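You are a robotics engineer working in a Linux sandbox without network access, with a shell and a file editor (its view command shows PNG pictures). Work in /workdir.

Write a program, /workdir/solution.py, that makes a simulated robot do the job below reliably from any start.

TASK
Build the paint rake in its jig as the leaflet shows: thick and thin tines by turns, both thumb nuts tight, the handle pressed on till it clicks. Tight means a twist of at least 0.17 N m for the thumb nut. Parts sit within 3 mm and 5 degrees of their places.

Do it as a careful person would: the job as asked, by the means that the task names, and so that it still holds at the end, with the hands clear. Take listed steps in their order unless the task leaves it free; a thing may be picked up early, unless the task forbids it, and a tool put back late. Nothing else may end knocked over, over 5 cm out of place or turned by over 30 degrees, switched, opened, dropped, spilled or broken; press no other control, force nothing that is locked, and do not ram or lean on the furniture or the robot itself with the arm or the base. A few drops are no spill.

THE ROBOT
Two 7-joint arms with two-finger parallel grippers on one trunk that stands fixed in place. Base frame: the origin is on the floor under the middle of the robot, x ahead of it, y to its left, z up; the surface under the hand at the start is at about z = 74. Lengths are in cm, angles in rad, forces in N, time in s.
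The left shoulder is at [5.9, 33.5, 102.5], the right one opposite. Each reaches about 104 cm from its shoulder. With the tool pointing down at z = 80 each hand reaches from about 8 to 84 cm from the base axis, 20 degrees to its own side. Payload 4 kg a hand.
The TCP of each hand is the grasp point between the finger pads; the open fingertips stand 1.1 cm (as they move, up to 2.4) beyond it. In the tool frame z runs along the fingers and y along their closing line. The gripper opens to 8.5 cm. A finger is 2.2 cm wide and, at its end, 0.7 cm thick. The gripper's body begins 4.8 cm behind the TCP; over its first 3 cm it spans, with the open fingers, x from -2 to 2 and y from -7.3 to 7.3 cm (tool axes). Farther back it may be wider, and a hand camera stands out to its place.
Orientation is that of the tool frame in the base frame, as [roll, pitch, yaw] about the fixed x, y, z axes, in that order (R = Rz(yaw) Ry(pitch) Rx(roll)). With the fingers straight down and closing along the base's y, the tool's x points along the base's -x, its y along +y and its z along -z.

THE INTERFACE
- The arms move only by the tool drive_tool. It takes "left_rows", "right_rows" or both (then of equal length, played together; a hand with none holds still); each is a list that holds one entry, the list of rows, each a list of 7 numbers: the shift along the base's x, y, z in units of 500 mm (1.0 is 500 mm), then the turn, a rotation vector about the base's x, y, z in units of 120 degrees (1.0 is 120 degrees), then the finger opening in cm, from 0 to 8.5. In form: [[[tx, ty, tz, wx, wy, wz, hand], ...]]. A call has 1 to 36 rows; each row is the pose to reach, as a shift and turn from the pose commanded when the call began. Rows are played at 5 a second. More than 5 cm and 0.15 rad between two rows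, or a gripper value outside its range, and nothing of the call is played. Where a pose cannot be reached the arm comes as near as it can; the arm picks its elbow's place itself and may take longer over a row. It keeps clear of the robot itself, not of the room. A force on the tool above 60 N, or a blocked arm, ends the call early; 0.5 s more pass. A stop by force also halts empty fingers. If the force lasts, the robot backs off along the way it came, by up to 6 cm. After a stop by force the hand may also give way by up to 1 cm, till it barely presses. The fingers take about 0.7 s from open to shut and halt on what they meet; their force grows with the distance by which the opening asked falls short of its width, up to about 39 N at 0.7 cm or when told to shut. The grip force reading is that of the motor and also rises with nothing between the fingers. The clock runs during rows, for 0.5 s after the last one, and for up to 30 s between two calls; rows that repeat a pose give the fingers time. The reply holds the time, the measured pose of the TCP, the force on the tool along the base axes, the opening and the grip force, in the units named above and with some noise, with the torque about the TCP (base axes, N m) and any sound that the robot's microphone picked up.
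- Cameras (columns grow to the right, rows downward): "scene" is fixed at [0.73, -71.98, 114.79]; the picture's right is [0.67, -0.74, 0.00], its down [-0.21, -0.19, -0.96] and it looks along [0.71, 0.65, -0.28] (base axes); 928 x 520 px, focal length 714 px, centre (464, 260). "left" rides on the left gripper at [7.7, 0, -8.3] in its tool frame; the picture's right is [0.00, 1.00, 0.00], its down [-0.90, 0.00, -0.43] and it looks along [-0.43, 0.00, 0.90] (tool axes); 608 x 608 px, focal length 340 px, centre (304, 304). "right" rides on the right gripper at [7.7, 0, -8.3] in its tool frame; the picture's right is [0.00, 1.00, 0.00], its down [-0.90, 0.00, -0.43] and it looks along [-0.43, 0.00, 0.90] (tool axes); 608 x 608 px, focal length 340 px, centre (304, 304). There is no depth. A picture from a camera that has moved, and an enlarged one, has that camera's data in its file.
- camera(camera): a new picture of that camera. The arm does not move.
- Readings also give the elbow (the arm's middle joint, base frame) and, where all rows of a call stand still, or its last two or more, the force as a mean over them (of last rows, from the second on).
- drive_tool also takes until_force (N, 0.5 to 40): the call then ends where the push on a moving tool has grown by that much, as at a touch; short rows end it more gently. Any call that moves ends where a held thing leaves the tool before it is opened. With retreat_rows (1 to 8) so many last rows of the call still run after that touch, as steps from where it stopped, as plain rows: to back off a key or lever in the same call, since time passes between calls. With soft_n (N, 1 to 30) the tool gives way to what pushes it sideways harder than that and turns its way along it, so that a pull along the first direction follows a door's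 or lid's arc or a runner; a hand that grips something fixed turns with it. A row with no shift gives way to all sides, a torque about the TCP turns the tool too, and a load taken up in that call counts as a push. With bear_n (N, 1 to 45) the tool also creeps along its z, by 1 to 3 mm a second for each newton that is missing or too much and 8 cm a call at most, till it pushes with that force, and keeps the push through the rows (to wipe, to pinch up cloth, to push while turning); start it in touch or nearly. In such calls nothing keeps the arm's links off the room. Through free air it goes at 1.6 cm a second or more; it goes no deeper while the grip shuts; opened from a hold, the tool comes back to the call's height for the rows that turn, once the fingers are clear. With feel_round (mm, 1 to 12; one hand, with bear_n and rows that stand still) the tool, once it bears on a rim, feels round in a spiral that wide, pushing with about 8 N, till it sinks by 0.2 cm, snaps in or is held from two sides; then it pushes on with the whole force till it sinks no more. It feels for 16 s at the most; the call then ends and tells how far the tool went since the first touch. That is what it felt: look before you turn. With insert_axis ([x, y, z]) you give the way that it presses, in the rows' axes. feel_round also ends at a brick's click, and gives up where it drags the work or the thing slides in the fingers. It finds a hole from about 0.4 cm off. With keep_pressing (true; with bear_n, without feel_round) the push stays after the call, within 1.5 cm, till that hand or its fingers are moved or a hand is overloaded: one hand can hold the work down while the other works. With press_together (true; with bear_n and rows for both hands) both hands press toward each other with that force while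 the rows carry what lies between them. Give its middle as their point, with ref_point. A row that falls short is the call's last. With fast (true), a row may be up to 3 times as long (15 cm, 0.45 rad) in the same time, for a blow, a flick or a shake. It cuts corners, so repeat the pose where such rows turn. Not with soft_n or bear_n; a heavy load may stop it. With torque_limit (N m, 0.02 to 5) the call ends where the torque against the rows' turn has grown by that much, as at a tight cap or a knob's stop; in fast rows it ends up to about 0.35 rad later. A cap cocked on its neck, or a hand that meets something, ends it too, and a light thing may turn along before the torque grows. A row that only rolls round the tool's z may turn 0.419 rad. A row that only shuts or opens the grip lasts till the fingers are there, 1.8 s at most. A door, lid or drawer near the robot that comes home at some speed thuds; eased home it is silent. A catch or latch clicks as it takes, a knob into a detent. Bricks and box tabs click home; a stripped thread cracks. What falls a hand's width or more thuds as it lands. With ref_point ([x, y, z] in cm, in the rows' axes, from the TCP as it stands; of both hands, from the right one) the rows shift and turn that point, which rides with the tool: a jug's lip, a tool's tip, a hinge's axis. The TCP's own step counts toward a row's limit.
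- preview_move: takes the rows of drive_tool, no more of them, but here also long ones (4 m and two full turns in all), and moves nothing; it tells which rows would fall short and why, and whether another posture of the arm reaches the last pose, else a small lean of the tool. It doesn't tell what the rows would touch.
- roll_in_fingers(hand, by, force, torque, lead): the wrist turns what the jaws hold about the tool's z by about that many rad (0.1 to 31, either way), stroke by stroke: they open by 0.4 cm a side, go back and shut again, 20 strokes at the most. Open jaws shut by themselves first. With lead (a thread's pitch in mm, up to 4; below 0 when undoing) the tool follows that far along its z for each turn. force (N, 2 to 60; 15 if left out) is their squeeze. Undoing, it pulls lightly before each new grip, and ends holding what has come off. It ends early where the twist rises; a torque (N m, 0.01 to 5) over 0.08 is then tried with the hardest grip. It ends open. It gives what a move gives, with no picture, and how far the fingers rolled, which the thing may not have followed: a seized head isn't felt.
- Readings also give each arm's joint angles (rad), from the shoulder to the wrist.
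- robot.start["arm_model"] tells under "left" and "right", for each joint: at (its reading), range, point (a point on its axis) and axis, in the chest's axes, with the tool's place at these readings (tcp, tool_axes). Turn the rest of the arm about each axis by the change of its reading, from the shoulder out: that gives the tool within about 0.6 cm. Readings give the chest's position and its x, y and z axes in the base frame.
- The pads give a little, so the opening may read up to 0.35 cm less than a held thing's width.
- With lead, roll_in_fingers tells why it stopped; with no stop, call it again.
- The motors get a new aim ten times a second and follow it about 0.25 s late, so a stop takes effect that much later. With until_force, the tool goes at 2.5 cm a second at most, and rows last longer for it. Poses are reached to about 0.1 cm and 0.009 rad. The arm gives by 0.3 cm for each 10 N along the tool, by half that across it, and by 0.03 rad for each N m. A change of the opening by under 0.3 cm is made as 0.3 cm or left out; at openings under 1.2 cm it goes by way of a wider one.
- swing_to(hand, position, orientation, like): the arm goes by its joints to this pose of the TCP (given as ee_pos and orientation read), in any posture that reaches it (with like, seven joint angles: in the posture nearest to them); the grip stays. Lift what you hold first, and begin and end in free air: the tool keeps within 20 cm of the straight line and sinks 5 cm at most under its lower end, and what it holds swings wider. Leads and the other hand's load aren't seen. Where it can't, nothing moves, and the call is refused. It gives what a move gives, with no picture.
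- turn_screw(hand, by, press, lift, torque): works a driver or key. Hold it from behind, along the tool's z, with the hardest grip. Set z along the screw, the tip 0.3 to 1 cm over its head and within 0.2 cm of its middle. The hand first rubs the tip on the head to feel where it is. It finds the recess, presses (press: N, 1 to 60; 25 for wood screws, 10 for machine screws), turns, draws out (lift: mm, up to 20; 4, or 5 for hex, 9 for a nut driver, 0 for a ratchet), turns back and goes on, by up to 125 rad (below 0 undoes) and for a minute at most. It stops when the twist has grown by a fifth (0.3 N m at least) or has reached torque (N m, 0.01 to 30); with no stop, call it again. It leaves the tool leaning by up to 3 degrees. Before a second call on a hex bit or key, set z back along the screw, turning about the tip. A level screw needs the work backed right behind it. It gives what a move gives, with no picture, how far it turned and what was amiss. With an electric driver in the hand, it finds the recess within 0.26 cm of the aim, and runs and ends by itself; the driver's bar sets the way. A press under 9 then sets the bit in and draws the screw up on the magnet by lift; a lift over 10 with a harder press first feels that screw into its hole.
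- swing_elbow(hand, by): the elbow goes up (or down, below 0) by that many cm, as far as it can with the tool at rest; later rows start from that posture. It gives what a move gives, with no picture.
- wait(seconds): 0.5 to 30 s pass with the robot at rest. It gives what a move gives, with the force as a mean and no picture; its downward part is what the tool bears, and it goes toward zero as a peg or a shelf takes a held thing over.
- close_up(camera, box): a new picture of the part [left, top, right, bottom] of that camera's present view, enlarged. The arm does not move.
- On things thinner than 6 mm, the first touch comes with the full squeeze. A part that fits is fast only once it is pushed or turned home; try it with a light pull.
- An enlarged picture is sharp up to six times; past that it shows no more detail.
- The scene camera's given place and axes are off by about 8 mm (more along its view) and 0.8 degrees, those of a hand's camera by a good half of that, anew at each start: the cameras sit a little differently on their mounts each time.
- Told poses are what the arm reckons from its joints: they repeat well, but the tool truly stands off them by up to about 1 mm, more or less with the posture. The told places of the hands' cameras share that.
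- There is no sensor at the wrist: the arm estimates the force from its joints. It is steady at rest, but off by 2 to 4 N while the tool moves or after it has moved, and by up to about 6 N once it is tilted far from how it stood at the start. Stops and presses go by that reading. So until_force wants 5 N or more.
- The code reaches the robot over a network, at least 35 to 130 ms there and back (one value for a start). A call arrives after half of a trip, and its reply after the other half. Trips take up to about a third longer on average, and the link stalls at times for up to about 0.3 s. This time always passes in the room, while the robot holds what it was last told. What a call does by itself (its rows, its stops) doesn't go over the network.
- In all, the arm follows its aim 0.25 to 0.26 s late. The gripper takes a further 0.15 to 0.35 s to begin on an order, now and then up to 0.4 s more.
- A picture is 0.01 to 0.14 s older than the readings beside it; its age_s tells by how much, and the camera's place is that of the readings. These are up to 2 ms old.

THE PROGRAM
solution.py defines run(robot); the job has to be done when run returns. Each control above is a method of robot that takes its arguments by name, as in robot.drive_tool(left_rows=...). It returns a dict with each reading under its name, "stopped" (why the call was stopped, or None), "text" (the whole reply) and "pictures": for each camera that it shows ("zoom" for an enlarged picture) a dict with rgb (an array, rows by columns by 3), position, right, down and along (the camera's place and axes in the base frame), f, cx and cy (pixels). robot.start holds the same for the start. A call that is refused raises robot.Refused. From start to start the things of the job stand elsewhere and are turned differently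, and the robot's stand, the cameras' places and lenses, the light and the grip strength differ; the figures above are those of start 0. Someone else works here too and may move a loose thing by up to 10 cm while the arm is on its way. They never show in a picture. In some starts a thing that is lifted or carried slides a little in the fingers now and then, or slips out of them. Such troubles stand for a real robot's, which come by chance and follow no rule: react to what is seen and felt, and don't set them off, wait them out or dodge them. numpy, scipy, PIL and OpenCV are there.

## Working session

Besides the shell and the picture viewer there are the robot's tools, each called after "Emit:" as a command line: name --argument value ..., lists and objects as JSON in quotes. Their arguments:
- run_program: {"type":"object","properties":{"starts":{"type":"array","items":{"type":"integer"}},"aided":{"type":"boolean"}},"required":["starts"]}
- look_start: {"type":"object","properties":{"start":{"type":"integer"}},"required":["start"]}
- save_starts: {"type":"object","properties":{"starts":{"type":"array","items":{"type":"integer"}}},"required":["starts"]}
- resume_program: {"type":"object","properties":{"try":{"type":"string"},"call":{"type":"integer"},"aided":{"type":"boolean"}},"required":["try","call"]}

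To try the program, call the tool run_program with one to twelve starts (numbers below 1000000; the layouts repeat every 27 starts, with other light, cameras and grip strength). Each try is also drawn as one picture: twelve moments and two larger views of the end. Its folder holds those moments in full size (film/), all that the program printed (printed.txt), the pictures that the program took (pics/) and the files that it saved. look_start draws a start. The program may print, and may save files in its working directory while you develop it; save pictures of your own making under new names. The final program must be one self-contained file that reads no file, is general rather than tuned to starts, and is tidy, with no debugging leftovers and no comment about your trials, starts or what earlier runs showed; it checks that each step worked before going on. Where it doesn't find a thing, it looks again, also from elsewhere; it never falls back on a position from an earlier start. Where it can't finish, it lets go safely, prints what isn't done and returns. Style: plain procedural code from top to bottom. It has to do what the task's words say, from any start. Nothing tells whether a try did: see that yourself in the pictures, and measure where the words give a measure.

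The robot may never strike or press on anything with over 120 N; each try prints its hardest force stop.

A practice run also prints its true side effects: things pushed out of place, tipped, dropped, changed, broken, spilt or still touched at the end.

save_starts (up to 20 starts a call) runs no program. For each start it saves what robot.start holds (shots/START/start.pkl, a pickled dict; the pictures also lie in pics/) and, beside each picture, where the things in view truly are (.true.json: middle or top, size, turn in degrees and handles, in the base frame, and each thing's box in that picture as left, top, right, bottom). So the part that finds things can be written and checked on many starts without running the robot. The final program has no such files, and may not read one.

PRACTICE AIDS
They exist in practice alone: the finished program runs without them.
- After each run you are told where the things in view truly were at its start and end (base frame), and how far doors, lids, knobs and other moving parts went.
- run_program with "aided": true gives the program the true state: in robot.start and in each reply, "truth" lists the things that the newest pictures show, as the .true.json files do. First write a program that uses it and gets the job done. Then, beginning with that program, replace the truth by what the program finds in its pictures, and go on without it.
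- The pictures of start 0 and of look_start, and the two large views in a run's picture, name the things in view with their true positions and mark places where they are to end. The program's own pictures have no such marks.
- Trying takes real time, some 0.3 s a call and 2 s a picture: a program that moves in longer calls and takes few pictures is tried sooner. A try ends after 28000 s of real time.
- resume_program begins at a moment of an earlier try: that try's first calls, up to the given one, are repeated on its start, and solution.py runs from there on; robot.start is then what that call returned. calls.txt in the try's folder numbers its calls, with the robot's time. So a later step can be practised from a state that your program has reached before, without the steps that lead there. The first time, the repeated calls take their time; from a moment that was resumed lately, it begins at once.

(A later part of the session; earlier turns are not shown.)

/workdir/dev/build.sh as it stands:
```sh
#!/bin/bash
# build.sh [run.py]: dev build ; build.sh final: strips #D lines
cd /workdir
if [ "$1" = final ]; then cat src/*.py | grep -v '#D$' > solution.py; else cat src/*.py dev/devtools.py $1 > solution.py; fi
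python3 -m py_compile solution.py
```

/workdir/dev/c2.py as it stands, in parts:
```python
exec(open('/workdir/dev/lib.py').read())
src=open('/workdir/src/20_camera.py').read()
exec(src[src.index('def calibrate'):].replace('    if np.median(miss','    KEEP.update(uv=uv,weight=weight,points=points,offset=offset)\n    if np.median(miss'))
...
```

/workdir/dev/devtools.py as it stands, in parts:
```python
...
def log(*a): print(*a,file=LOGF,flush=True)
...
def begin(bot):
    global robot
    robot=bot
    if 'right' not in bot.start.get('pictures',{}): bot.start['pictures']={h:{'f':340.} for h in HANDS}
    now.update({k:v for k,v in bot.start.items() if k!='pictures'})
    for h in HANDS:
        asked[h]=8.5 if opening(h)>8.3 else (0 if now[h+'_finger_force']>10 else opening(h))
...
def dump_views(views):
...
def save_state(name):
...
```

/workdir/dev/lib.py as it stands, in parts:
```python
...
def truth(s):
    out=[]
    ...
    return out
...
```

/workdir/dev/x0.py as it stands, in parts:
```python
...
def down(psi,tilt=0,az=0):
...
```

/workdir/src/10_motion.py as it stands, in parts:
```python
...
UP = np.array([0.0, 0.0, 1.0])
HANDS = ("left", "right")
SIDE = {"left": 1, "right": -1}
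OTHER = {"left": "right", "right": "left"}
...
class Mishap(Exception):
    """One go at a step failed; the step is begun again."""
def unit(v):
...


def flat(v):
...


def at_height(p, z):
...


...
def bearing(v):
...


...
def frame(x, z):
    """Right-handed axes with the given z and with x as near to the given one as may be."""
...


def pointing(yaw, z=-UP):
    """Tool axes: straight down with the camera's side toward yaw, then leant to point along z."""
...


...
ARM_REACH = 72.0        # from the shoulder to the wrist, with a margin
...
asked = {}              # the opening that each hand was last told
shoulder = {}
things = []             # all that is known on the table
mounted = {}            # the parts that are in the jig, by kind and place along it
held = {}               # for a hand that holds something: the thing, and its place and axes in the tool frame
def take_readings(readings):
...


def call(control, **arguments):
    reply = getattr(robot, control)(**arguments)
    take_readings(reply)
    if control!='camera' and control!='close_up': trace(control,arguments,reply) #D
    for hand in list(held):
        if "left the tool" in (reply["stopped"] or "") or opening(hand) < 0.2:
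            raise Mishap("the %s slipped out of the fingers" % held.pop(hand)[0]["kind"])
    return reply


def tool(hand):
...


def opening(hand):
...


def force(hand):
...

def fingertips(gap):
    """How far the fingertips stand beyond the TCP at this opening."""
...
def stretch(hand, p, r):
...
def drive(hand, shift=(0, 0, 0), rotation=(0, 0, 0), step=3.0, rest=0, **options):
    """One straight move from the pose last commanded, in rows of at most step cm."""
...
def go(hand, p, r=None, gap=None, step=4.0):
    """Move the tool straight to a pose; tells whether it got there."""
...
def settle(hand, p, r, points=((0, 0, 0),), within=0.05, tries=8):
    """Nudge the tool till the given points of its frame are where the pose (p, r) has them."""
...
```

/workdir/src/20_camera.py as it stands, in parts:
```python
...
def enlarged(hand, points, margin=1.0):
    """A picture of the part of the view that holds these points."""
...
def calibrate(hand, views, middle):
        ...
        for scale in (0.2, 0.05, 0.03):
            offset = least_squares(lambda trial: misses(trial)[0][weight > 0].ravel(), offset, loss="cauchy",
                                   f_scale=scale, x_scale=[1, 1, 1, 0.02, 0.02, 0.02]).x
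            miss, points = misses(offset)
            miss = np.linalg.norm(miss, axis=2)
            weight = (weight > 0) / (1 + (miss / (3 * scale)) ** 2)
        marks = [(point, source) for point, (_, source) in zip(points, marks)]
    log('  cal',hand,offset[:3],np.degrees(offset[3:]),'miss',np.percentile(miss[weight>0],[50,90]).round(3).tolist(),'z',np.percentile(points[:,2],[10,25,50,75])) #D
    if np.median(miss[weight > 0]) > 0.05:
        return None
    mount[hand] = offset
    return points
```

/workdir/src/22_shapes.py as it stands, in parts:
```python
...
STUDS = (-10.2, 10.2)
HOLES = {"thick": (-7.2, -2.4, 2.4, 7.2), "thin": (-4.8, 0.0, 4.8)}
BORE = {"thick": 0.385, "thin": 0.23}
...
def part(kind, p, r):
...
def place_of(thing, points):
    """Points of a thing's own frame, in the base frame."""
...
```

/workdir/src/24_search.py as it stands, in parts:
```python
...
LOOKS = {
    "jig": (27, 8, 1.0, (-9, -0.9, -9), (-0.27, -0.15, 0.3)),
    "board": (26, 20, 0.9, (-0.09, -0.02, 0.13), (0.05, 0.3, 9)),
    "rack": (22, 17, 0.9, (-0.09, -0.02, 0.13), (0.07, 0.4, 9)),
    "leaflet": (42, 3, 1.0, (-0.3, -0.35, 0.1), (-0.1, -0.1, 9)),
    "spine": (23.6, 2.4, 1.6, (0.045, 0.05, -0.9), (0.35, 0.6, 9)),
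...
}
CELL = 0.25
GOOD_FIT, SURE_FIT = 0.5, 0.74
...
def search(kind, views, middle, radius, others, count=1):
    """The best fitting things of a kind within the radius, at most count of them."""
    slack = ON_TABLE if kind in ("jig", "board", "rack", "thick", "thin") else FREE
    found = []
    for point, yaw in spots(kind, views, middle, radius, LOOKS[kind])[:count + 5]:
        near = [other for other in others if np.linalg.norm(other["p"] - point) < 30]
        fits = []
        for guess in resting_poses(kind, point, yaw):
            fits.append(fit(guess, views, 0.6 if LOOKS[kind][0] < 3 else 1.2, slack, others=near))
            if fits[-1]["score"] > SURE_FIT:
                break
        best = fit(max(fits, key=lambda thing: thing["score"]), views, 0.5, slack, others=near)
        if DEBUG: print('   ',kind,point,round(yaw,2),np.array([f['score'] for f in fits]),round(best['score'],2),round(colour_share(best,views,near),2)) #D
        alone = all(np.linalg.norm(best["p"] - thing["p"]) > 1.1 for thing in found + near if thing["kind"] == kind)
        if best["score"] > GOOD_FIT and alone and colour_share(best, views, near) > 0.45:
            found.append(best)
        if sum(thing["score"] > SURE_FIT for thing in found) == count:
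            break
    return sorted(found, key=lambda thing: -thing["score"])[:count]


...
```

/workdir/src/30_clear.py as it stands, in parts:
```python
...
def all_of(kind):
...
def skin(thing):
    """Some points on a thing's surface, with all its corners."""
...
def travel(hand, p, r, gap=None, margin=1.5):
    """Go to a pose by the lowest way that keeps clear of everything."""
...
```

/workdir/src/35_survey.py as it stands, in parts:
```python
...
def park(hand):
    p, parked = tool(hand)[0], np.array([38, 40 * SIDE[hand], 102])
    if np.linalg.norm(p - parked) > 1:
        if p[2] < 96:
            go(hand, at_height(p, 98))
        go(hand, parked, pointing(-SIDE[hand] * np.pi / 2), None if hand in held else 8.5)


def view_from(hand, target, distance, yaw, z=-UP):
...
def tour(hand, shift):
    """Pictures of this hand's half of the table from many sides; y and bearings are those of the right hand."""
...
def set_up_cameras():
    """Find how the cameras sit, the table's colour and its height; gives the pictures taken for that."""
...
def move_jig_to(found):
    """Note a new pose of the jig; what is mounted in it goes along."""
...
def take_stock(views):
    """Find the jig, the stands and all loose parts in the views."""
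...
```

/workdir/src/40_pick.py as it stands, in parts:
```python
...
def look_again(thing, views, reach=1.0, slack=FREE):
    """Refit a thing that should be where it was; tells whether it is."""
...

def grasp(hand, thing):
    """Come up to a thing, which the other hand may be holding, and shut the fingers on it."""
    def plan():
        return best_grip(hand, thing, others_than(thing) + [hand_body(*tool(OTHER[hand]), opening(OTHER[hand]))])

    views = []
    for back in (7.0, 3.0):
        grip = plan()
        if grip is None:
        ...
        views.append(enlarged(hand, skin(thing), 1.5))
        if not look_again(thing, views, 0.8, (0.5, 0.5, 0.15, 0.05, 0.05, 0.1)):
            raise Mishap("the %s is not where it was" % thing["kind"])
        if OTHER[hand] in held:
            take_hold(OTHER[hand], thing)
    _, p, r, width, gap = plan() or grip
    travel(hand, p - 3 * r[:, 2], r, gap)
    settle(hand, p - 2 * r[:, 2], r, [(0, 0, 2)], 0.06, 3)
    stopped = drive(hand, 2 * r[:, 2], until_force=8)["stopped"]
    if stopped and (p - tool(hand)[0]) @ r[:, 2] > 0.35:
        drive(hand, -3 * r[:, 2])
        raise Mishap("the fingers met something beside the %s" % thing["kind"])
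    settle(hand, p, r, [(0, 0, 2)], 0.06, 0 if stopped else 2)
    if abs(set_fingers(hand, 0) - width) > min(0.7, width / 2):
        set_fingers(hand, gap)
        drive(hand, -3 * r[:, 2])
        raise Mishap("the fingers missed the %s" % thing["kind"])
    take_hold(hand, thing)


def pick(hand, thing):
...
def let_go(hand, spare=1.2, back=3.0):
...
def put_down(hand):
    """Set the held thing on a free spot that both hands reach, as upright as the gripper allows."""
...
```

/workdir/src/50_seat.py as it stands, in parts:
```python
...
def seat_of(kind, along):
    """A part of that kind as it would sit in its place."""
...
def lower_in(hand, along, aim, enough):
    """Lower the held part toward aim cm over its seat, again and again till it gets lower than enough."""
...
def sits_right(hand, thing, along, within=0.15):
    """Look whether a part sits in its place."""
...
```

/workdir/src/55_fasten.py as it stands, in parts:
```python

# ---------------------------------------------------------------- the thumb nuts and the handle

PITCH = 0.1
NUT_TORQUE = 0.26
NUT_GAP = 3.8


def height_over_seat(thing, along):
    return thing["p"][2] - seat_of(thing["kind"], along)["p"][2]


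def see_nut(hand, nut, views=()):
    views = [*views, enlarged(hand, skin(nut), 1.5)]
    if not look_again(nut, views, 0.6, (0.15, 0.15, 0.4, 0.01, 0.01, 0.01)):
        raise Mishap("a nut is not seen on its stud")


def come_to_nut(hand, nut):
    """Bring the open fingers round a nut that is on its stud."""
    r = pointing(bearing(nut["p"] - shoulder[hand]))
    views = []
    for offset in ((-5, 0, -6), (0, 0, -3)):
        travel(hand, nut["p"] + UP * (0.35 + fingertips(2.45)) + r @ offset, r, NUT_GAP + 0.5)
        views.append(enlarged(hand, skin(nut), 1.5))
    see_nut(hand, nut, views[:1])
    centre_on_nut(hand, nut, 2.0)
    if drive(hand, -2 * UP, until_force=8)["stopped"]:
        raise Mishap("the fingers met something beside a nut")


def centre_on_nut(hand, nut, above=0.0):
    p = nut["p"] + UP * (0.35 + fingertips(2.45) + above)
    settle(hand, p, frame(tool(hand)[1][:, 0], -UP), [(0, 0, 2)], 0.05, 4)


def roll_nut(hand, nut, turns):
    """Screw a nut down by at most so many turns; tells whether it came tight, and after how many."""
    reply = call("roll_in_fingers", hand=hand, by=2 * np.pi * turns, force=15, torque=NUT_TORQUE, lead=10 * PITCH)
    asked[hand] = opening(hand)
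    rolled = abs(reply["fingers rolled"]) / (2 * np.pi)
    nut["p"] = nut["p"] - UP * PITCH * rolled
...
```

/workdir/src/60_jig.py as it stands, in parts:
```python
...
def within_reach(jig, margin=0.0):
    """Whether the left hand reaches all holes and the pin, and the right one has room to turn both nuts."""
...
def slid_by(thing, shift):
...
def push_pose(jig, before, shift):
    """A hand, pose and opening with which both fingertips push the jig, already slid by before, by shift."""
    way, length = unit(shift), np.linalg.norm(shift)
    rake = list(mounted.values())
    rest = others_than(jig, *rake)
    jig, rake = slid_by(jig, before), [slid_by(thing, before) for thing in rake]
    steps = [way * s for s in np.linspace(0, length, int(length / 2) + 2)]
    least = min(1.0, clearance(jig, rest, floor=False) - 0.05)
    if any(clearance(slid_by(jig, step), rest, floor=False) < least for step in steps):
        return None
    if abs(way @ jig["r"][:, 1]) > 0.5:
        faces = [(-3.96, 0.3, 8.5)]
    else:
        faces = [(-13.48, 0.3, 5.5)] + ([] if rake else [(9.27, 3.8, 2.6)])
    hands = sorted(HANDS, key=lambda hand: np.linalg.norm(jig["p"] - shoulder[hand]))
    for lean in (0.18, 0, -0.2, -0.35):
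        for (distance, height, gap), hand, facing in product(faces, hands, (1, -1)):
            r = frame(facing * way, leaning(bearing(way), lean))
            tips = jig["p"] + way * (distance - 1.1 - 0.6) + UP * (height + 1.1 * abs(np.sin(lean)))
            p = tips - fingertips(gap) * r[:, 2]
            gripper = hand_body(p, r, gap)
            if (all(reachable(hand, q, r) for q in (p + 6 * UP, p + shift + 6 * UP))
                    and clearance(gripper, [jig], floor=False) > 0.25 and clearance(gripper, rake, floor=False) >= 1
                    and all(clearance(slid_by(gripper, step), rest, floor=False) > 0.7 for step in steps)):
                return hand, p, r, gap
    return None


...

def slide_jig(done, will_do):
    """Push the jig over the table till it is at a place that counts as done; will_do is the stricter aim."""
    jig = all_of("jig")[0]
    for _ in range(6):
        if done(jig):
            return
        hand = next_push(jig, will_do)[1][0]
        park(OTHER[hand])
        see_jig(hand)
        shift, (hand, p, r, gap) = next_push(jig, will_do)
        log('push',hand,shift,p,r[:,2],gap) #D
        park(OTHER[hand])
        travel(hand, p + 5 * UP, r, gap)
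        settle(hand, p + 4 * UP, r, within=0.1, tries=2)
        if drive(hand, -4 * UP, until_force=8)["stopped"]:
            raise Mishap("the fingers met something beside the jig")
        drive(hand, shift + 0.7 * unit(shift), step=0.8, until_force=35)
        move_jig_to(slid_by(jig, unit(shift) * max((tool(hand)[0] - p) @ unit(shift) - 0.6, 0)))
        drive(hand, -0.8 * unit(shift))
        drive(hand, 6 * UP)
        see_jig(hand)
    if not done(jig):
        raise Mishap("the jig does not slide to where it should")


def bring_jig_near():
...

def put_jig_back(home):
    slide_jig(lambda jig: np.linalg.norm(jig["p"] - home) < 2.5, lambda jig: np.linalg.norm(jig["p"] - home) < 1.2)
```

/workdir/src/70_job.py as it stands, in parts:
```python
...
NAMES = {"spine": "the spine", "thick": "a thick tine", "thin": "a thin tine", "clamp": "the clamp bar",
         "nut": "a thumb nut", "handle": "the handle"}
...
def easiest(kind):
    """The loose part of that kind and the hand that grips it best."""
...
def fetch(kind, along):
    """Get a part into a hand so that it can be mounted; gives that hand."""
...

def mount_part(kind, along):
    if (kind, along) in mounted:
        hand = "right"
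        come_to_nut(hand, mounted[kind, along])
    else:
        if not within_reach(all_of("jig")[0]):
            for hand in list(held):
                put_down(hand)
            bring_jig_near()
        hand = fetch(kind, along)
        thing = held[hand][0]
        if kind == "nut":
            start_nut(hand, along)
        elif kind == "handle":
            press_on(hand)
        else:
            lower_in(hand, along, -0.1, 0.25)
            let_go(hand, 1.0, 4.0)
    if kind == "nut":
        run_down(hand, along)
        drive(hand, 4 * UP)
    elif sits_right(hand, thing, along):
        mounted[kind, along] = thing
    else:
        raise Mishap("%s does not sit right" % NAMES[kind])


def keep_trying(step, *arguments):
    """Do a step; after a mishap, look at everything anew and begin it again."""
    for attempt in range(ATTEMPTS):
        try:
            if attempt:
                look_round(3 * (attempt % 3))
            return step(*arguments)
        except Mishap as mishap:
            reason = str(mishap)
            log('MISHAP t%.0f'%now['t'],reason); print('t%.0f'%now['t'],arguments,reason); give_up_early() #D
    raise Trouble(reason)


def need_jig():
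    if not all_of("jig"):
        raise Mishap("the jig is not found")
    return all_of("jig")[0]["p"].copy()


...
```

```bash
cd /workdir && python3 - <<'EOF'
import re
def sub(f,a,b,n=1):
    s=open(f).read(); assert a in s,(f,a); open(f,'w').write(s.replace(a,b) if n==0 else s.replace(a,b,n))
sub('src/20_camera.py','np.median(miss[weight > 0]) > 0.05','np.median(miss[weight > 0]) > 0.08')
sub('src/10_motion.py','''    reply = getattr(robot, control)(**arguments)
''','''    try:
        reply = getattr(robot, control)(**arguments)
    except robot.Refused as refusal:
        raise Mishap("a call was refused: %s" % refusal)
''')
sub('src/24_search.py','''0.6 if LOOKS[kind][0] < 3 else 1.2, slack''','''2.4 if kind in STANDS else 0.6 if LOOKS[kind][0] < 3 else 1.2, slack''')
sub('src/24_search.py','CELL = 0.25','STANDS = ("board", "rack", "jig")\nCELL = 0.25')
sub('src/35_survey.py','''        if p[2] < 96:
            go(hand, at_height(p, 98))
''','''        if p[2] < 96:
            go(hand, p + 4 * UP)
            back = 8 if stretch(hand, *tool(hand)) > ARM_REACH - 8 else 0
            go(hand, at_height(p - back * unit(flat(p - shoulder[hand])), 99))
''')
sub('src/40_pick.py','''    stopped = drive(hand, 2 * r[:, 2], until_force=8)["stopped"]
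    if stopped and (p - tool(hand)[0]) @ r[:, 2] > 0.35:
        drive(hand, -3 * r[:, 2])
        raise Mishap("the fingers met something beside the %s" % thing["kind"])
    settle(hand, p, r, [(0, 0, 2)], 0.06, 0 if stopped else 2)
''','''    come_in(hand, p, r, thing["kind"])
''')
sub('src/40_pick.py','''def grasp(hand, thing):''','''def come_in(hand, p, r, beside):
    """Move the open fingers the last stretch to a pose, feeling for anything in their way."""
    for _ in range(3):
        if not drive(hand, p - tool(hand)[0], step=0.4, until_force=10)["stopped"]:
            return settle(hand, p, r, [(0, 0, 2)], 0.06, 2)
        if np.linalg.norm(p - tool(hand)[0]) < 0.35:
            return
        drive(hand, -0.5 * r[:, 2])
    drive(hand, -3 * r[:, 2])
    raise Mishap("the fingers met something beside the %s" % beside)


def grasp(hand, thing):''')
open('src/55_fasten.py','w').write('''

# ---------------------------------------------------------------- the thumb nuts and the handle

PITCH = 0.1
FREE_TURNS = 4.5            # a nut has not met the clamp bar yet after these
SNUG, TIGHT = 0.26, 0.38    # N m, well over the twist asked for, as the wrist reads it roughly
NUT_GAP = 3.8


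def see_nut(hand, nut, views=()):
    views = [*views, enlarged(hand, skin(nut), 1.5)]
    if not look_again(nut, views, 0.6, (0.15, 0.15, 0.4, 0.01, 0.01, 0.01)):
        raise Mishap("a nut is not seen on its stud")


def nut_grip(nut):
    return nut["p"] + UP * (0.35 + fingertips(2.45))


def come_to_nut(hand, nut):
    """Bring the open fingers round a nut that is on its stud."""
    r = pointing(bearing(nut["p"] - shoulder[hand]))
    travel(hand, nut_grip(nut) + r @ (-5, 0, -6), r, NUT_GAP + 0.5)
    views = [enlarged(hand, skin(nut), 1.5)]
    travel(hand, nut_grip(nut) + 3 * UP, r)
    see_nut(hand, nut, views)
    settle(hand, nut_grip(nut) + 2 * UP, r, [(0, 0, 2)], 0.06, 3)
    come_in(hand, nut_grip(nut), r, "nut")


def roll_nut(hand, nut, turns, torque=SNUG):
    """Screw the nut between the fingers down by so many turns; tells whether the twist rose to the torque first."""
    goal = nut["turns"] + turns
    for _ in range(6):
        reply = call("roll_in_fingers", hand=hand, by=2 * np.pi * min(goal - nut["turns"], 2), force=15,
                     torque=torque, lead=10 * PITCH)
        asked[hand] = opening(hand)
        rolled = abs(reply["fingers rolled"]) / (2 * np.pi)
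        nut.update(p=nut["p"] - UP * PITCH * rolled, turns=nut["turns"] + rolled)
        see_nut(hand, nut)
        settle(hand, nut_grip(nut), frame(tool(hand)[1][:, 0], -UP), [(0, 0, 2)], 0.05, 4)
        if "torque asked for" in (reply["stopped"] or ""):
            return True
        if goal - nut["turns"] < 0.05:
            break
    return False


def put_nut_on(along):
    """Set a nut on its stud and screw it most of the way down."""
    if ("nut", along) in mounted:
        hand = "right"
        come_to_nut(hand, mounted["nut", along])
    else:
        hand = fetch("nut", along)
        lower_in(hand, along, 0.5, 0.95)
        mounted["nut", along] = held.pop(hand)[0]
    nut = mounted["nut", along]
    if nut.setdefault("turns", 0) < FREE_TURNS - 0.05:
        roll_nut(hand, nut, FREE_TURNS - nut["turns"])
    drive(hand, 4 * UP)


def tighten_nuts():
    """Screw the nuts down by turns, so that neither tips the clamp bar, till both are tight."""
    park("left")
    snug, tight = set(), set()
    for along in STUDS * 10:
        nut = mounted["nut", along]
        come_to_nut("right", nut)
        if roll_nut("right", nut, 0.75):
            snug.add(along)
            if len(snug) == 2:
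                roll_nut("right", nut, 0.18, TIGHT)
                tight.add(along)
        log('tighten',along,snug,tight,round(nut['turns'],2),'height',round(nut['p'][2]-seat_of('nut',along)['p'][2],2)) #D
        drive("right", 4 * UP)
        if along in tight and not sits_right("right", nut, along):
            raise Mishap("a nut is not down on the clamp bar")
        if len(tight) == 2:
            return
    raise Mishap("the nuts do not come tight")


def press_on(hand):
    """Press the held handle onto its pin till it clicks."""
    lower_in(hand, 0, 0.1, 0.6)
    for push in (24, 32, 40):
        if "heard" in drive(hand, -1.5 * UP, step=0.1, until_force=push)["text"]:
            return let_go(hand, 1.5, 5.0)
    raise Mishap("the handle does not click")
''')
sub('src/60_jig.py','''        faces = [(-3.96, 0.3, 8.5)]
    else:
        faces = [(-13.48, 0.3, 5.5)] + ([] if rake else [(9.27, 3.8, 2.6)])
''','''        faces = [(-3.96, 0.3 if way[0] < 0 else 0.45, 8.5)]
    else:
        faces = [(-12.72, 3.8, 2.6)] + ([] if rake else [(9.27, 3.8, 2.6)]) + [(-13.48, 0.45, 5.5)]
''')
sub('src/60_jig.py','''    for lean in (0.18, 0, -0.2, -0.35):
        for (distance, height, gap), hand, facing in product(faces, hands, (1, -1)):
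''','''    for lean in (0.18, 0.3, 0, -0.2, -0.35):
        for (distance, height, gap), hand, facing in product(faces, hands, (1, -1)):
''')
sub('src/60_jig.py','''        if drive(hand, -4 * UP, until_force=8)["stopped"]:
            raise Mishap("the fingers met something beside the jig")
        drive(hand, shift + 0.7 * unit(shift), step=0.8, until_force=35)
        move_jig_to(slid_by(jig, unit(shift) * max((tool(hand)[0] - p) @ unit(shift) - 0.6, 0)))
        drive(hand, -0.8 * unit(shift))
        drive(hand, 6 * UP)
''','''        come_in(hand, p, r, "jig")
        move_jig_to(slid_by(jig, unit(shift) * max(push_along(hand, p, shift + 0.6 * unit(shift)) - 0.6, 0)))
        drive(hand, -1.8 * unit(shift))
        drive(hand, 6 * UP)
''')
sub('src/60_jig.py','''def slide_jig(done''','''def push_along(hand, p, shift):
    """Push slowly from p on by shift, keeping the fingertips at their height; gives how far they went."""
    way, length = unit(shift), np.linalg.norm(shift)
    stops = 0
    for _ in range(int(length) + 4):
        off = tool(hand)[0] - p
        if length - off @ way < 0.25 or stops == 3:
            break
        level = np.clip(0.03 * force(hand)[2] - off[2], -0.3, 0.3)
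        stops += bool(drive(hand, way * min(length - off @ way + 0.1, 2) + level * UP, step=0.2, until_force=40)["stopped"])
    return (tool(hand)[0] - p) @ way


def slide_jig(done''')
s=open('src/70_job.py').read()
i=s.index('def mount_part'); j=s.index('def keep_trying')
s=s[:i]+'''def mount_part(kind, along):
    if not within_reach(all_of("jig")[0]):
        for hand in list(held):
            put_down(hand)
        bring_jig_near()
    if kind == "nut":
        return put_nut_on(along)
    hand = fetch(kind, along)
    thing = held[hand][0]
    if kind == "handle":
        press_on(hand)
    else:
        lower_in(hand, along, -0.1, 0.25)
        let_go(hand, 1.0, 4.0)
    if not sits_right(hand, thing, along):
        raise Mishap("%s does not sit right" % NAMES[kind])
    mounted[kind, along] = thing


'''+s[j:]
i=s.index('def need_jig')
s=s[:i]+'''def note_jig_place():
    if not all_of("jig"):
        raise Mishap("the jig is not found")
    all_of("jig")[0]["home"] = all_of("jig")[0]["p"].copy()


def leave_safely():
    """Set down what the hands hold and take them away from the work."""
    for hand in HANDS:
        try:
            if hand in held:
                put_down(hand)
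            park(hand)
        except Mishap as mishap:
            print("While clearing the %s hand: %s" % (hand, mishap))


def run(the_robot):
    global robot
    robot = the_robot
    take_readings(robot.start)
    for hand in HANDS:
        asked[hand] = 8.5
        shoulder[hand] = np.array([5.9, 33.5 * SIDE[hand], 102.5])
    steps = [("find the jig", note_jig_place), ("lay the spine in the jig", mount_part, "spine", 0)]
    steps += [("put in a %s tine" % kind, mount_part, kind, along) for kind in HOLES for along in HOLES[kind]]
    steps += [("lay the clamp bar on", mount_part, "clamp", 0)]
    steps += [("screw a thumb nut on", mount_part, "nut", along) for along in STUDS]
    steps += [("tighten the thumb nuts", tighten_nuts), ("press the handle on", mount_part, "handle", 0),
              ("slide the jig back to its place", put_jig_back)]
    try:
        take_stock(set_up_cameras())
        while steps:
            log('=====',steps[0][0],steps[0][2:]) #D
            keep_trying(*steps[0][1:])
            steps.pop(0)
        print("The rake is built.")
    except (Trouble, Mishap) as trouble:
        print("Stopped: %s. Not done: %s." % (trouble, "; ".join(step[0] for step in steps)))
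    leave_safely()
'''
open('src/70_job.py','w').write(s)
sub('src/60_jig.py','''def put_jig_back(home):
''','''def put_jig_back():
    home = all_of("jig")[0]["home"]
''')
EOF
grep -n "shoulder\|chest" start0/*.txt start0/*.json 2>/dev/null | head; python3 - <<'EOF'
import pickle
for s in (0,1,2,3,4,5,9,17):
    S=pickle.load(open(f'/workdir/shots/{s}/start.pkl','rb'))
    print(s,S['chest position'],S['chest axes'][0],S['arm_model']['left']['joints'][1]['point'] if 'joints' in S['arm_model']['left'] else list(S['arm_model']['left'].keys()))
EOF
```

```text
0 [-0.0, 0.01, 102.49] [1.0, -0.0002, 0.0] ['at', 'range', 'point', 'axis', 'slides', 'tcp', 'tool_axes']
1 [-0.01, 0.0, 102.47] [1.0, 0.0, 0.0] ['at', 'range', 'point', 'axis', 'slides', 'tcp', 'tool_axes']
2 [0.0, -0.0, 102.48] [1.0, 0.0, 0.0] ['at', 'range', 'point', 'axis', 'slides', 'tcp', 'tool_axes']
3 [0.01, 0.01, 102.5] [1.0, 0.0, 0.0] ['at', 'range', 'point', 'axis', 'slides', 'tcp', 'tool_axes']
4 [-0.01, 0.0, 102.48] [1.0, -0.0002, 0.0] ['at', 'range', 'point', 'axis', 'slides', 'tcp', 'tool_axes']
5 [-0.02, 0.01, 102.47] [1.0, -0.0002, 0.0] ['at', 'range', 'point', 'axis', 'slides', 'tcp', 'tool_axes']
9 [0.01, -0.01, 102.51] [1.0, -0.0002, 0.0] ['at', 'range', 'point', 'axis', 'slides', 'tcp', 'tool_axes']
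17 [0.0, 0.01, 102.47] [1.0, -0.0002, 0.0] ['at', 'range', 'point', 'axis', 'slides', 'tcp', 'tool_axes']
```

```bash
cd /workdir && python3 - <<'EOF'
s=open('dev/devtools.py').read()
s+='''
class Saboteur:
    """Lets a held thing go after a set carrying distance (dev only)."""
    def __init__(s,bot): s.bot=bot; s.left=None; s.next=lambda kind:None; s.cur=None; s.truth={}
    def __getattr__(s,n): return getattr(s.bot,n)
    def camera(s,**kw):
        rep=s.bot.camera(**kw)
        T=rep.get('truth')
        if T:
            T=T['things'] if isinstance(T,dict) and 'things' in T else T
            if isinstance(T,dict): T=sum([v['things'] if isinstance(v,dict) else v for v in T.values()],[])
            for t in T: s.truth[t['name'],tuple(np.round(t.get('centre',[0,0,0]),0))]=t
        return rep
    def drive_tool(s,**kw):
        if len(held)==1:
            (hand,(thing,_,_)),=held.items()
            if thing is not s.cur: s.cur=thing; s.left=s.next(thing['kind'])
            if s.left is not None and list(kw)==[hand+'_rows']:
                rows=np.array(kw[hand+'_rows'][0]); d=np.cumsum(np.linalg.norm(np.diff(np.vstack([np.zeros(3),rows[:,:3]*50]),axis=0),axis=1))
                if d[-1]>s.left:
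                    k=int(np.argmax(d>s.left)); rows=rows[:k+3]; rows[max(k-1,0):,6]=opening(hand)+1.2
                    s.bot.drive_tool(**{hand+'_rows':[rows.tolist()]})
                    rep=s.bot.drive_tool(**{hand+'_rows':[[[0,0,0,0,0,0,rows[-1,6]]]]})
                    log('SABOTAGE',thing['kind'],np.array(rep[hand+'_ee_pos'])); print('drop',thing['kind'],np.array(rep[hand+'_ee_pos']).round(0))
                    asked[hand]=rows[-1,6]; s.left=None; s.cur=None
                    return dict(rep,stopped='the held thing left the tool')
                s.left-=d[-1]
        return s.bot.drive_tool(**kw)
real_run=run
'''
open('dev/devtools.py','w').write(s)
EOF
cat > dev/r3.py <<'EOF'
def run(bot):
    real_run(bot); save_state('state.pkl')
EOF
cat > dev/r4.py <<'EOF'
def run(bot):
    sab=Saboteur(bot); begin(sab)
    rng=np.random.default_rng(int(bot.start['left_ee_pos'][0]*1000))
    take_stock(set_up_cameras()); note_jig_place()
    for a in (('spine',0),('thick',-7.2)): keep_trying(mount_part,*a)
    sab.next=lambda kind: rng.uniform(5,38) if kind in BORE else rng.uniform(20,50)
    for kind,along in [('thick',-2.4),('thick',2.4),('thick',7.2),('thin',-4.8),('thin',0),('thin',4.8),('nut',-10.2),('nut',10.2),('handle',0),('clamp',0)]:
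        thing=None
        try:
            hand,thing=easiest(kind); park(OTHER[hand]); pick(hand,thing)
            for k in range(3):
                seat=part(kind,place_of(all_of('spine')[0],(along,0,6.0 if kind!='handle' else 8)),all_of('spine')[0]['r'])
                p,r=tool(hand); travel(hand,at_height(seat['p'],max(p[2],88.5))+rng.uniform(-5,5,3)*[1,1,0],r)
            sab.left=0; drive(hand,UP*1.0)
        except Mishap as m:
            log('MISHAP',m)
            if held: print('still held',m); let_go(list(held)[0])
        things[:]=[t for t in things if t is not thing]
    for hand in HANDS: park(hand)
    sab.truth.clear()
    views=tour('right',0)+tour('left',0)
    dump_views(views); save_state('state.pkl')
    pickle.dump(list(sab.truth.values()),open('truth.pkl','wb'))
EOF
dev/build.sh dev/r4.py
```

```text
(no output)
```

Emit:
run_program --starts '[33,35,37,38]' --aided true

```text
start 33: the program ran to its end; ended at 421 s after 312 calls; force stops 0; side effects: none; picture: runs/024_start33/film.png
truly, at the start (base frame, cm): rake jig middle [66.3, 1.9, 77.3], turned -2.0 degrees; rake spine middle [60.1, -33.1, 76.9], turned -79.0 degrees; thick tine middle [67.5, 16.4, 77.6], turned -90.0 degrees; thin tine middle [72.5, 29.6, 77.6], turned -90.0 degrees; thick tine middle [67.5, 29.6, 77.6], turned -90.0 degrees; thin tine middle [72.5, 20.8, 77.6], turned -90.0 degrees; thick tine middle [72.5, 25.2, 77.6], turned -90.0 degrees; thin tine middle [67.5, 20.8, 77.6], turned -90.0 degrees; thick tine middle [67.5, 25.2, 77.6], turned -90.0 degrees; clamp bar middle [71.7, -44.2, 76.1], turned -87.0 degrees; thumb nut middle [74.9, -26.1, 75.5], turned 156.0 degrees; thumb nut middle [81.8, -33.6, 75.3], turned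 -38.0 degrees; rake handle middle [82.4, -42.4, 75.9], turned 48.0 degrees; parts board middle [71.4, -37.1, 74.4], turned -88.0 degrees; parts board middle [70.5, 23.0, 76.5], turned -90.0 degrees
truly, at the end (base frame, cm): rake jig middle [53.1, 2.5, 77.3], turned -2.0 degrees; rake spine middle [53.1, 2.5, 82.0], turned 178.0 degrees; thick tine middle [60.3, 2.3, 79.7], turned -51.0 degrees; thin tine middle [68.1, 25.2, 79.5], turned -52.0 degrees; thick tine middle [51.4, 13.6, 74.5], turned -52.0 degrees; thin tine middle [58.8, 7.8, 74.4], turned -163.0 degrees; thick tine middle [55.6, 12.3, 74.5], turned -73.0 degrees; thin tine middle [49.8, -9.2, 74.4], turned -55.0 degrees; thick tine middle [58.0, 12.3, 74.5], turned -33.0 degrees; clamp bar middle [65.9, -29.0, 76.2], turned -99.0 degrees; thumb nut middle [63.6, -4.0, 74.6], turned 169.0 degrees; thumb nut middle [48.3, -14.0, 74.6], turned -64.0 degrees; rake handle middle [58.6, -19.2, 75.4], turned -57.0 degrees; parts board middle [71.3, -37.1, 74.4], turned -88.0 degrees; parts board middle [70.6, 23.0, 76.5], turned -90.0 degrees
drop thick [55.  7. 88.]
drop thick [50.  7. 89.]
drop thick [47.  9. 88.]
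drop thin [55. -0. 91.]
drop thin [57.  9. 88.]
drop thin [62. 20. 88.]
drop nut [63. -2. 88.]
drop nut [48. -8. 87.]
drop handle [ 61. -11.  87.]
drop clamp [ 61. -20.  85.]

start 35: the program ran to its end; ended at 363 s after 283 calls; force stops 0; side effects: none; picture: runs/024_start35/film.png
truly, at the start (base frame, cm): rake jig middle [59.3, 0.0, 77.3], turned 59.0 degrees; rake spine middle [62.0, -33.5, 77.1], turned -84.0 degrees; thick tine middle [62.5, 21.4, 77.6], turned -90.0 degrees; thin tine middle [67.5, 34.6, 77.6], turned -90.0 degrees; thick tine middle [62.5, 34.6, 77.6], turned -90.0 degrees; thin tine middle [67.5, 25.8, 77.6], turned -90.0 degrees; thick tine middle [67.5, 30.2, 77.6], turned -90.0 degrees; thin tine middle [62.5, 25.8, 77.6], turned -90.0 degrees; thick tine middle [62.5, 30.2, 77.6], turned -90.0 degrees; clamp bar middle [67.8, -32.9, 76.1], turned -84.0 degrees; thumb nut middle [77.0, -25.4, 75.5], turned 105.0 degrees; thumb nut middle [75.2, -30.0, 75.5], turned -84.0 degrees; rake handle middle [74.8, -35.7, 76.3], turned -98.0 degrees; parts board middle [65.5, 28.0, 76.5], turned -90.0 degrees; parts board middle [69.4, -32.7, 74.4], turned -84.0 degrees
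truly, at the end (base frame, cm): rake jig middle [56.8, -4.4, 77.3], turned 60.0 degrees; rake spine middle [56.8, -4.4, 82.0], turned -120.0 degrees; thick tine middle [53.2, -10.6, 79.7], turned -163.0 degrees; thin tine middle [64.8, 27.4, 79.5], turned -52.0 degrees; thick tine middle [56.2, 16.0, 74.5], turned 86.0 degrees; thin tine middle [59.6, 10.7, 74.4], turned 108.0 degrees; thick tine middle [53.6, 17.9, 74.5], turned 160.0 degrees; thin tine middle [62.5, 25.8, 77.6], turned -90.0 degrees; thick tine middle [49.9, 8.8, 74.5], turned 124.0 degrees; clamp bar middle [67.9, -32.9, 76.1], turned -85.0 degrees; thumb nut middle [70.9, -24.1, 75.5], turned 97.0 degrees; thumb nut middle [62.1, -10.7, 74.6], turned -132.0 degrees; rake handle middle [64.1, -8.1, 75.4], turned -166.0 degrees; parts board middle [65.4, 28.0, 76.5], turned -90.0 degrees; parts board middle [69.4, -32.7, 74.4], turned -84.0 degrees; paint-stained t-shirt middle [71.0, 53.5, 79.4], its own corners (two of the hem, then the upper outer ends) [[73.1, 62.9, 74.2], [72.7, 59.2, 74.1], [63.2, 63.4, 76.1], [69.4, 63.0, 74.2]], the middle of its top edge [71.1, 48.6, 83.9], 12% lying open
drop thick [56. 11. 90.]
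drop thick [55. -0. 90.]
drop thick [60.  1. 88.]
drop thin [57. -4. 89.]
drop thin [62. 21. 88.]
drop nut [ 54. -10.  90.]
drop handle [64. -6. 87.]

start 37: the program ran to its end; ended at 425 s after 321 calls; force stops 0; side effects: none; picture: runs/024_start37/film.png
truly, at the start (base frame, cm): rake jig middle [62.6, 11.9, 77.3], turned -141.0 degrees; rake spine middle [59.4, -20.1, 77.1], turned 84.0 degrees; thick tine middle [62.5, 31.4, 77.6], turned -90.0 degrees; thin tine middle [67.5, 44.6, 77.6], turned -90.0 degrees; thick tine middle [62.5, 44.6, 77.6], turned -90.0 degrees; thin tine middle [67.5, 35.8, 77.6], turned -90.0 degrees; thick tine middle [67.5, 40.2, 77.6], turned -90.0 degrees; thin tine middle [62.5, 35.8, 77.6], turned -90.0 degrees; thick tine middle [62.5, 40.2, 77.6], turned -90.0 degrees; clamp bar middle [65.8, -21.8, 76.1], turned -87.0 degrees; thumb nut middle [75.8, -13.0, 75.5], turned 31.0 degrees; thumb nut middle [72.5, -20.3, 75.5], turned -128.0 degrees; rake handle middle [72.7, -32.7, 76.2], turned -52.0 degrees; parts board middle [65.5, 38.0, 76.5], turned -90.0 degrees; parts board middle [67.5, -21.7, 74.4], turned -87.0 degrees
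truly, at the end (base frame, cm): rake jig middle [51.0, 2.3, 77.3], turned -140.0 degrees; rake spine middle [51.1, 2.3, 82.0], turned 40.0 degrees; thick tine middle [45.6, -2.4, 79.7], turned -9.0 degrees; thin tine middle [55.8, 42.9, 75.0], turned -87.0 degrees; thick tine middle [46.6, 14.6, 74.5], turned -54.0 degrees; thin tine middle [63.4, 23.1, 74.4], turned -1.0 degrees; thick tine middle [54.7, 12.7, 74.5], turned -40.0 degrees; thin tine middle [57.5, 18.3, 74.4], turned -37.0 degrees; thick tine middle [52.3, 27.2, 74.5], turned -33.0 degrees; clamp bar middle [60.0, -12.1, 77.3], turned -87.0 degrees; thumb nut middle [74.9, 16.6, 74.6], turned -25.0 degrees; rake handle middle [47.5, -10.9, 75.4], turned 178.0 degrees; parts board middle [65.4, 38.0, 76.5], turned -90.0 degrees; parts board middle [67.5, -21.7, 74.4], turned -87.0 degrees
drop thick [52.  8. 88.]
drop thick [52. 21. 91.]
drop thick [53.  8. 89.]
drop thin [59. 22. 87.]
drop thin [59. 25. 89.]
drop thin [60. 43. 89.]
drop nut [53. -8. 89.]
drop nut [63. 11. 89.]
drop handle [50. -0. 88.]
drop clamp [55. -3. 89.]

start 38: the program ran to its end; ended at 470 s after 355 calls; force stops 1, the hardest at 60 N; side effects: none; picture: runs/024_start38/film.png
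truly, at the start (base frame, cm): rake jig middle [54.4, 9.7, 77.3], turned -9.0 degrees; rake spine middle [55.9, -36.3, 77.1], turned 99.0 degrees; thick tine middle [57.5, 26.4, 77.6], turned -90.0 degrees; thin tine middle [62.5, 39.6, 77.6], turned -90.0 degrees; thick tine middle [57.5, 39.6, 77.6], turned -90.0 degrees; thin tine middle [62.5, 30.8, 77.6], turned -90.0 degrees; thick tine middle [62.5, 35.2, 77.6], turned -90.0 degrees; thin tine middle [57.5, 30.8, 77.6], turned -90.0 degrees; thick tine middle [57.5, 35.2, 77.6], turned -90.0 degrees; clamp bar middle [61.7, -25.1, 76.1], turned -87.0 degrees; thumb nut middle [68.2, -12.5, 75.5], turned 139.0 degrees; thumb nut middle [66.3, -18.4, 75.5], turned 108.0 degrees; rake handle middle [67.8, -28.7, 76.3], turned -81.0 degrees; parts board middle [60.5, 33.0, 76.5], turned -90.0 degrees; parts board middle [63.4, -25.0, 74.4], turned -87.0 degrees
truly, at the end (base frame, cm): rake jig middle [49.4, 10.5, 77.3], turned -8.0 degrees; rake spine middle [49.5, 10.5, 82.0], turned -8.0 degrees; thick tine middle [56.6, 9.5, 79.7], turned -54.0 degrees; thin tine middle [58.6, 33.3, 79.5], turned -42.0 degrees; thick tine middle [49.7, 34.8, 74.8], turned -67.0 degrees; thin tine middle [62.5, 30.8, 77.6], turned -91.0 degrees; thick tine middle [47.1, 13.0, 75.7], turned -95.0 degrees; thin tine middle [55.5, 14.8, 75.1], turned -119.0 degrees; thick tine middle [46.9, 1.0, 74.5], turned -118.0 degrees; clamp bar middle [52.5, 1.9, 78.2], turned -93.0 degrees; thumb nut middle [58.7, 5.3, 75.8], turned 143.0 degrees; thumb nut middle [52.0, -1.9, 74.6], turned 126.0 degrees; rake handle middle [50.2, 10.9, 82.4], turned 18.0 degrees; parts board middle [60.4, 33.0, 76.5], turned -90.0 degrees; parts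 board middle [63.4, -25.0, 74.4], turned -87.0 degrees; paint-stained t-shirt middle [66.0, 58.5, 79.4], its own corners (two of the hem, then the upper outer ends) [[68.1, 67.9, 74.2], [67.7, 64.2, 74.1], [58.2, 68.3, 76.1], [64.4, 68.0, 74.2]], the middle of its top edge [66.2, 53.6, 83.9], 12% lying open
t165 ('thick', -7.2) the left hand was stopped on its way
drop thick [49.  5. 90.]
drop thick [50. 12. 89.]
drop thick [49. 23. 90.]
drop thin [55.  8. 90.]
drop thin [63. 31. 89.]
drop thin [57. 30. 90.]
drop nut [56. 10. 88.]
drop nut [46.  6. 89.]
drop handle [52. 11. 88.]
drop clamp [54. 10. 89.]
```

```bash
cd /workdir && grep -n -B12 -A3 "MISHAP t165" runs/024_start38/log.txt | cut -c1-330; grep -n "MISHAP" runs/024_start35/log.txt | cut -c1-200; grep -A12 "^push" runs/024_start33/log.txt | cut -c1-140 | head -30
```

```text
83-t154 look thick p [57.56 26.36 79.14] d [ 0.02  0.04 -0.03] rot [-0.04 -0.5  -0.17] s0.84 n62 #9
84-  call drive_tool {} t 155.3 left [57.54 26.32 84.73] F [-2.4 -0.2 -1.5] op 2.83  ['hardest press of base, trunk or arm so far: 62 N', 'stops so far: 1']
85-t155 look thick p [57.56 26.36 79.12] d [-0.    0.   -0.02] rot [-0.56 -0.67 -0.36] s0.86 n124 #10
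86-  call drive_tool {} t 156.4 left [57.56 26.34 84.77] F [-2.5 -0.8 -2.4] op 2.83  ['hardest press of base, trunk or arm so far: 62 N', 'stops so far: 1']
87-  call drive_tool {} t 157.2 left [57.5  26.4  83.71] F [-2.4  0.   0. ] op 2.83  ['hardest press of base, trunk or arm so far: 62 N', 'stops so far: 1']
88-  call drive_tool {'until_force': 10} t 158.7 left [57.56 26.36 81.71] F [-1.6 -0.7 -0.7] op 2.83  ['hardest press of base, trunk or arm so far: 62 N', 'stops so far: 1']
89-  call drive_tool {} t 159.9 left [57.57 26.37 81.7 ] F [-1.5 -0.7 -0.8] op 1.2  ['hardest press of base, trunk or arm so far: 62 N', 'stops so far: 1']
90-  call drive_tool {} t 160.6 left [57.57 26.37 81.71] F [-1.6 -0.7 -0.8] op 1.2  ['hardest press of base, trunk or arm so far: 62 N', 'stops so far: 1']
91-  call drive_tool {} t 161.6 left [57.58 26.38 86.76] F [-1.2 -1.1 -2.6] op 1.2  ['hardest press of base, trunk or arm so far: 62 N', 'stops so far: 1']
92-t162 hold thick p [57.55 26.4  84.19] d [-0.05  0.   -0.02] rot [-0.31 -0.95 -0.01] s0.83 n74 #11
93-  call drive_tool {} t 163.2 left [57.55 26.43 97.21] F [-1.  -0.8 -2.3] op 1.2  ['hardest press of base, trunk or arm so far: 62 N', 'stops so far: 1']
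94-  call drive_tool {} t 164.8 left [56.88 10.25 97.13] F [-0.9 16.1 -3.1] op 1.2  ['hardest press of base, trunk or arm so far: 62 N', 'stops so far: 1']
95:MISHAP t165 the left hand was stopped on its way
96-  call drive_tool {} t 166.3 left [51.8  17.   98.05] F [-1.9 -1.  -0.8] op 1.2 stopped in row 5 (left hand): the force on the tool passed i ['hardest press of base, trunk or arm so far: 62 N', 'stops so far: 2, the hardest at 60 N', 'stopped in row 5 (left hand): the force on the tool passed its limit at 60 N (the readings a
97-  call drive_tool {} t 169.8 right [ 38.03 -40.04 101.88] F [ 1.2  1.5 -0.4] op 8.52  ['hardest press of base, trunk or arm so far: 62 N', 'stops so far: 2, the hardest at 60 N']
98-  call drive_tool {} t 172.8 right [ 60.68 -31.8  101.55] F [-0.2  1.1  0.2] op 8.52  ['hardest press of base, trunk or arm so far: 62 N', 'stops so far: 2, the hardest at 60 N']
61:MISHAP the thick slipped out of the fingers
68:MISHAP the thick slipped out of the fingers
75:MISHAP the thick slipped out of the fingers
78:MISHAP the thin is not where it was
85:MISHAP the thin slipped out of the fingers
92:MISHAP the thin slipped out of the fingers
99:MISHAP the nut slipped out of the fingers
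102:MISHAP the nut is not where it was
110:MISHAP the handle slipped out of the fingers
115:MISHAP the clamp slipped out of the fingers
push left [-12.99   0.53   0.  ] [59.21  2.24 80.33] [-0.18  0.01 -0.98] 2.6
  call drive_tool {'until_force': 10} t 107.0 left [59.25  2.3  80.38] F [ 0.4 -0.3  1. ] op 2.6  []
  call drive_tool {'until_force': 40} t 110.6 left [58.26  2.47 80.6 ] F [16.6 -3.8 -1.2] op 2.56  []
  call drive_tool {'until_force': 40} t 113.4 left [56.62  2.61 80.74] F [20.3 -1.2  4.6] op 2.6  []
  call drive_tool {'until_force': 40} t 116.2 left [54.6   2.68 80.42] F [18.4  0.5  5. ] op 2.6  []
  call drive_tool {'until_force': 40} t 119.0 left [52.68  2.78 80.39] F [19.7 -2.3  3.5] op 2.6  []
  call drive_tool {'until_force': 40} t 121.7 left [50.61  2.81 80.36] F [21.3 -1.5  1.8] op 2.6  []
  call drive_tool {'until_force': 40} t 124.5 left [48.69  2.9  80.46] F [21.1 -1.4  3.6] op 2.6  []
  call drive_tool {'until_force': 40} t 127.3 left [46.65  2.92 80.31] F [18.5  1.5  1.9] op 2.6  []
  call drive_tool {'until_force': 40} t 129.1 left [45.41  2.97 80.36] F [17.9 -2.6  3.5] op 2.6  []
t138 jig jig p [53.17  2.52 74.03] d [ 0.02  0.03 -0.02] rot [ 0.01 -0.01  0.49] s0.86 n387 #1
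t147 look spine p [ 60.54 -33.09  74.75] d [-0.03  0.01  0.02] rot [ 0.26 -0.04  0.05] s0.89 n309 #2
t149 look spine p [ 60.55 -33.08  74.72] d [ 0.01  0.   -0.03] rot [-0.11 -0.05 -0.07] s0.89 n562 #3
```

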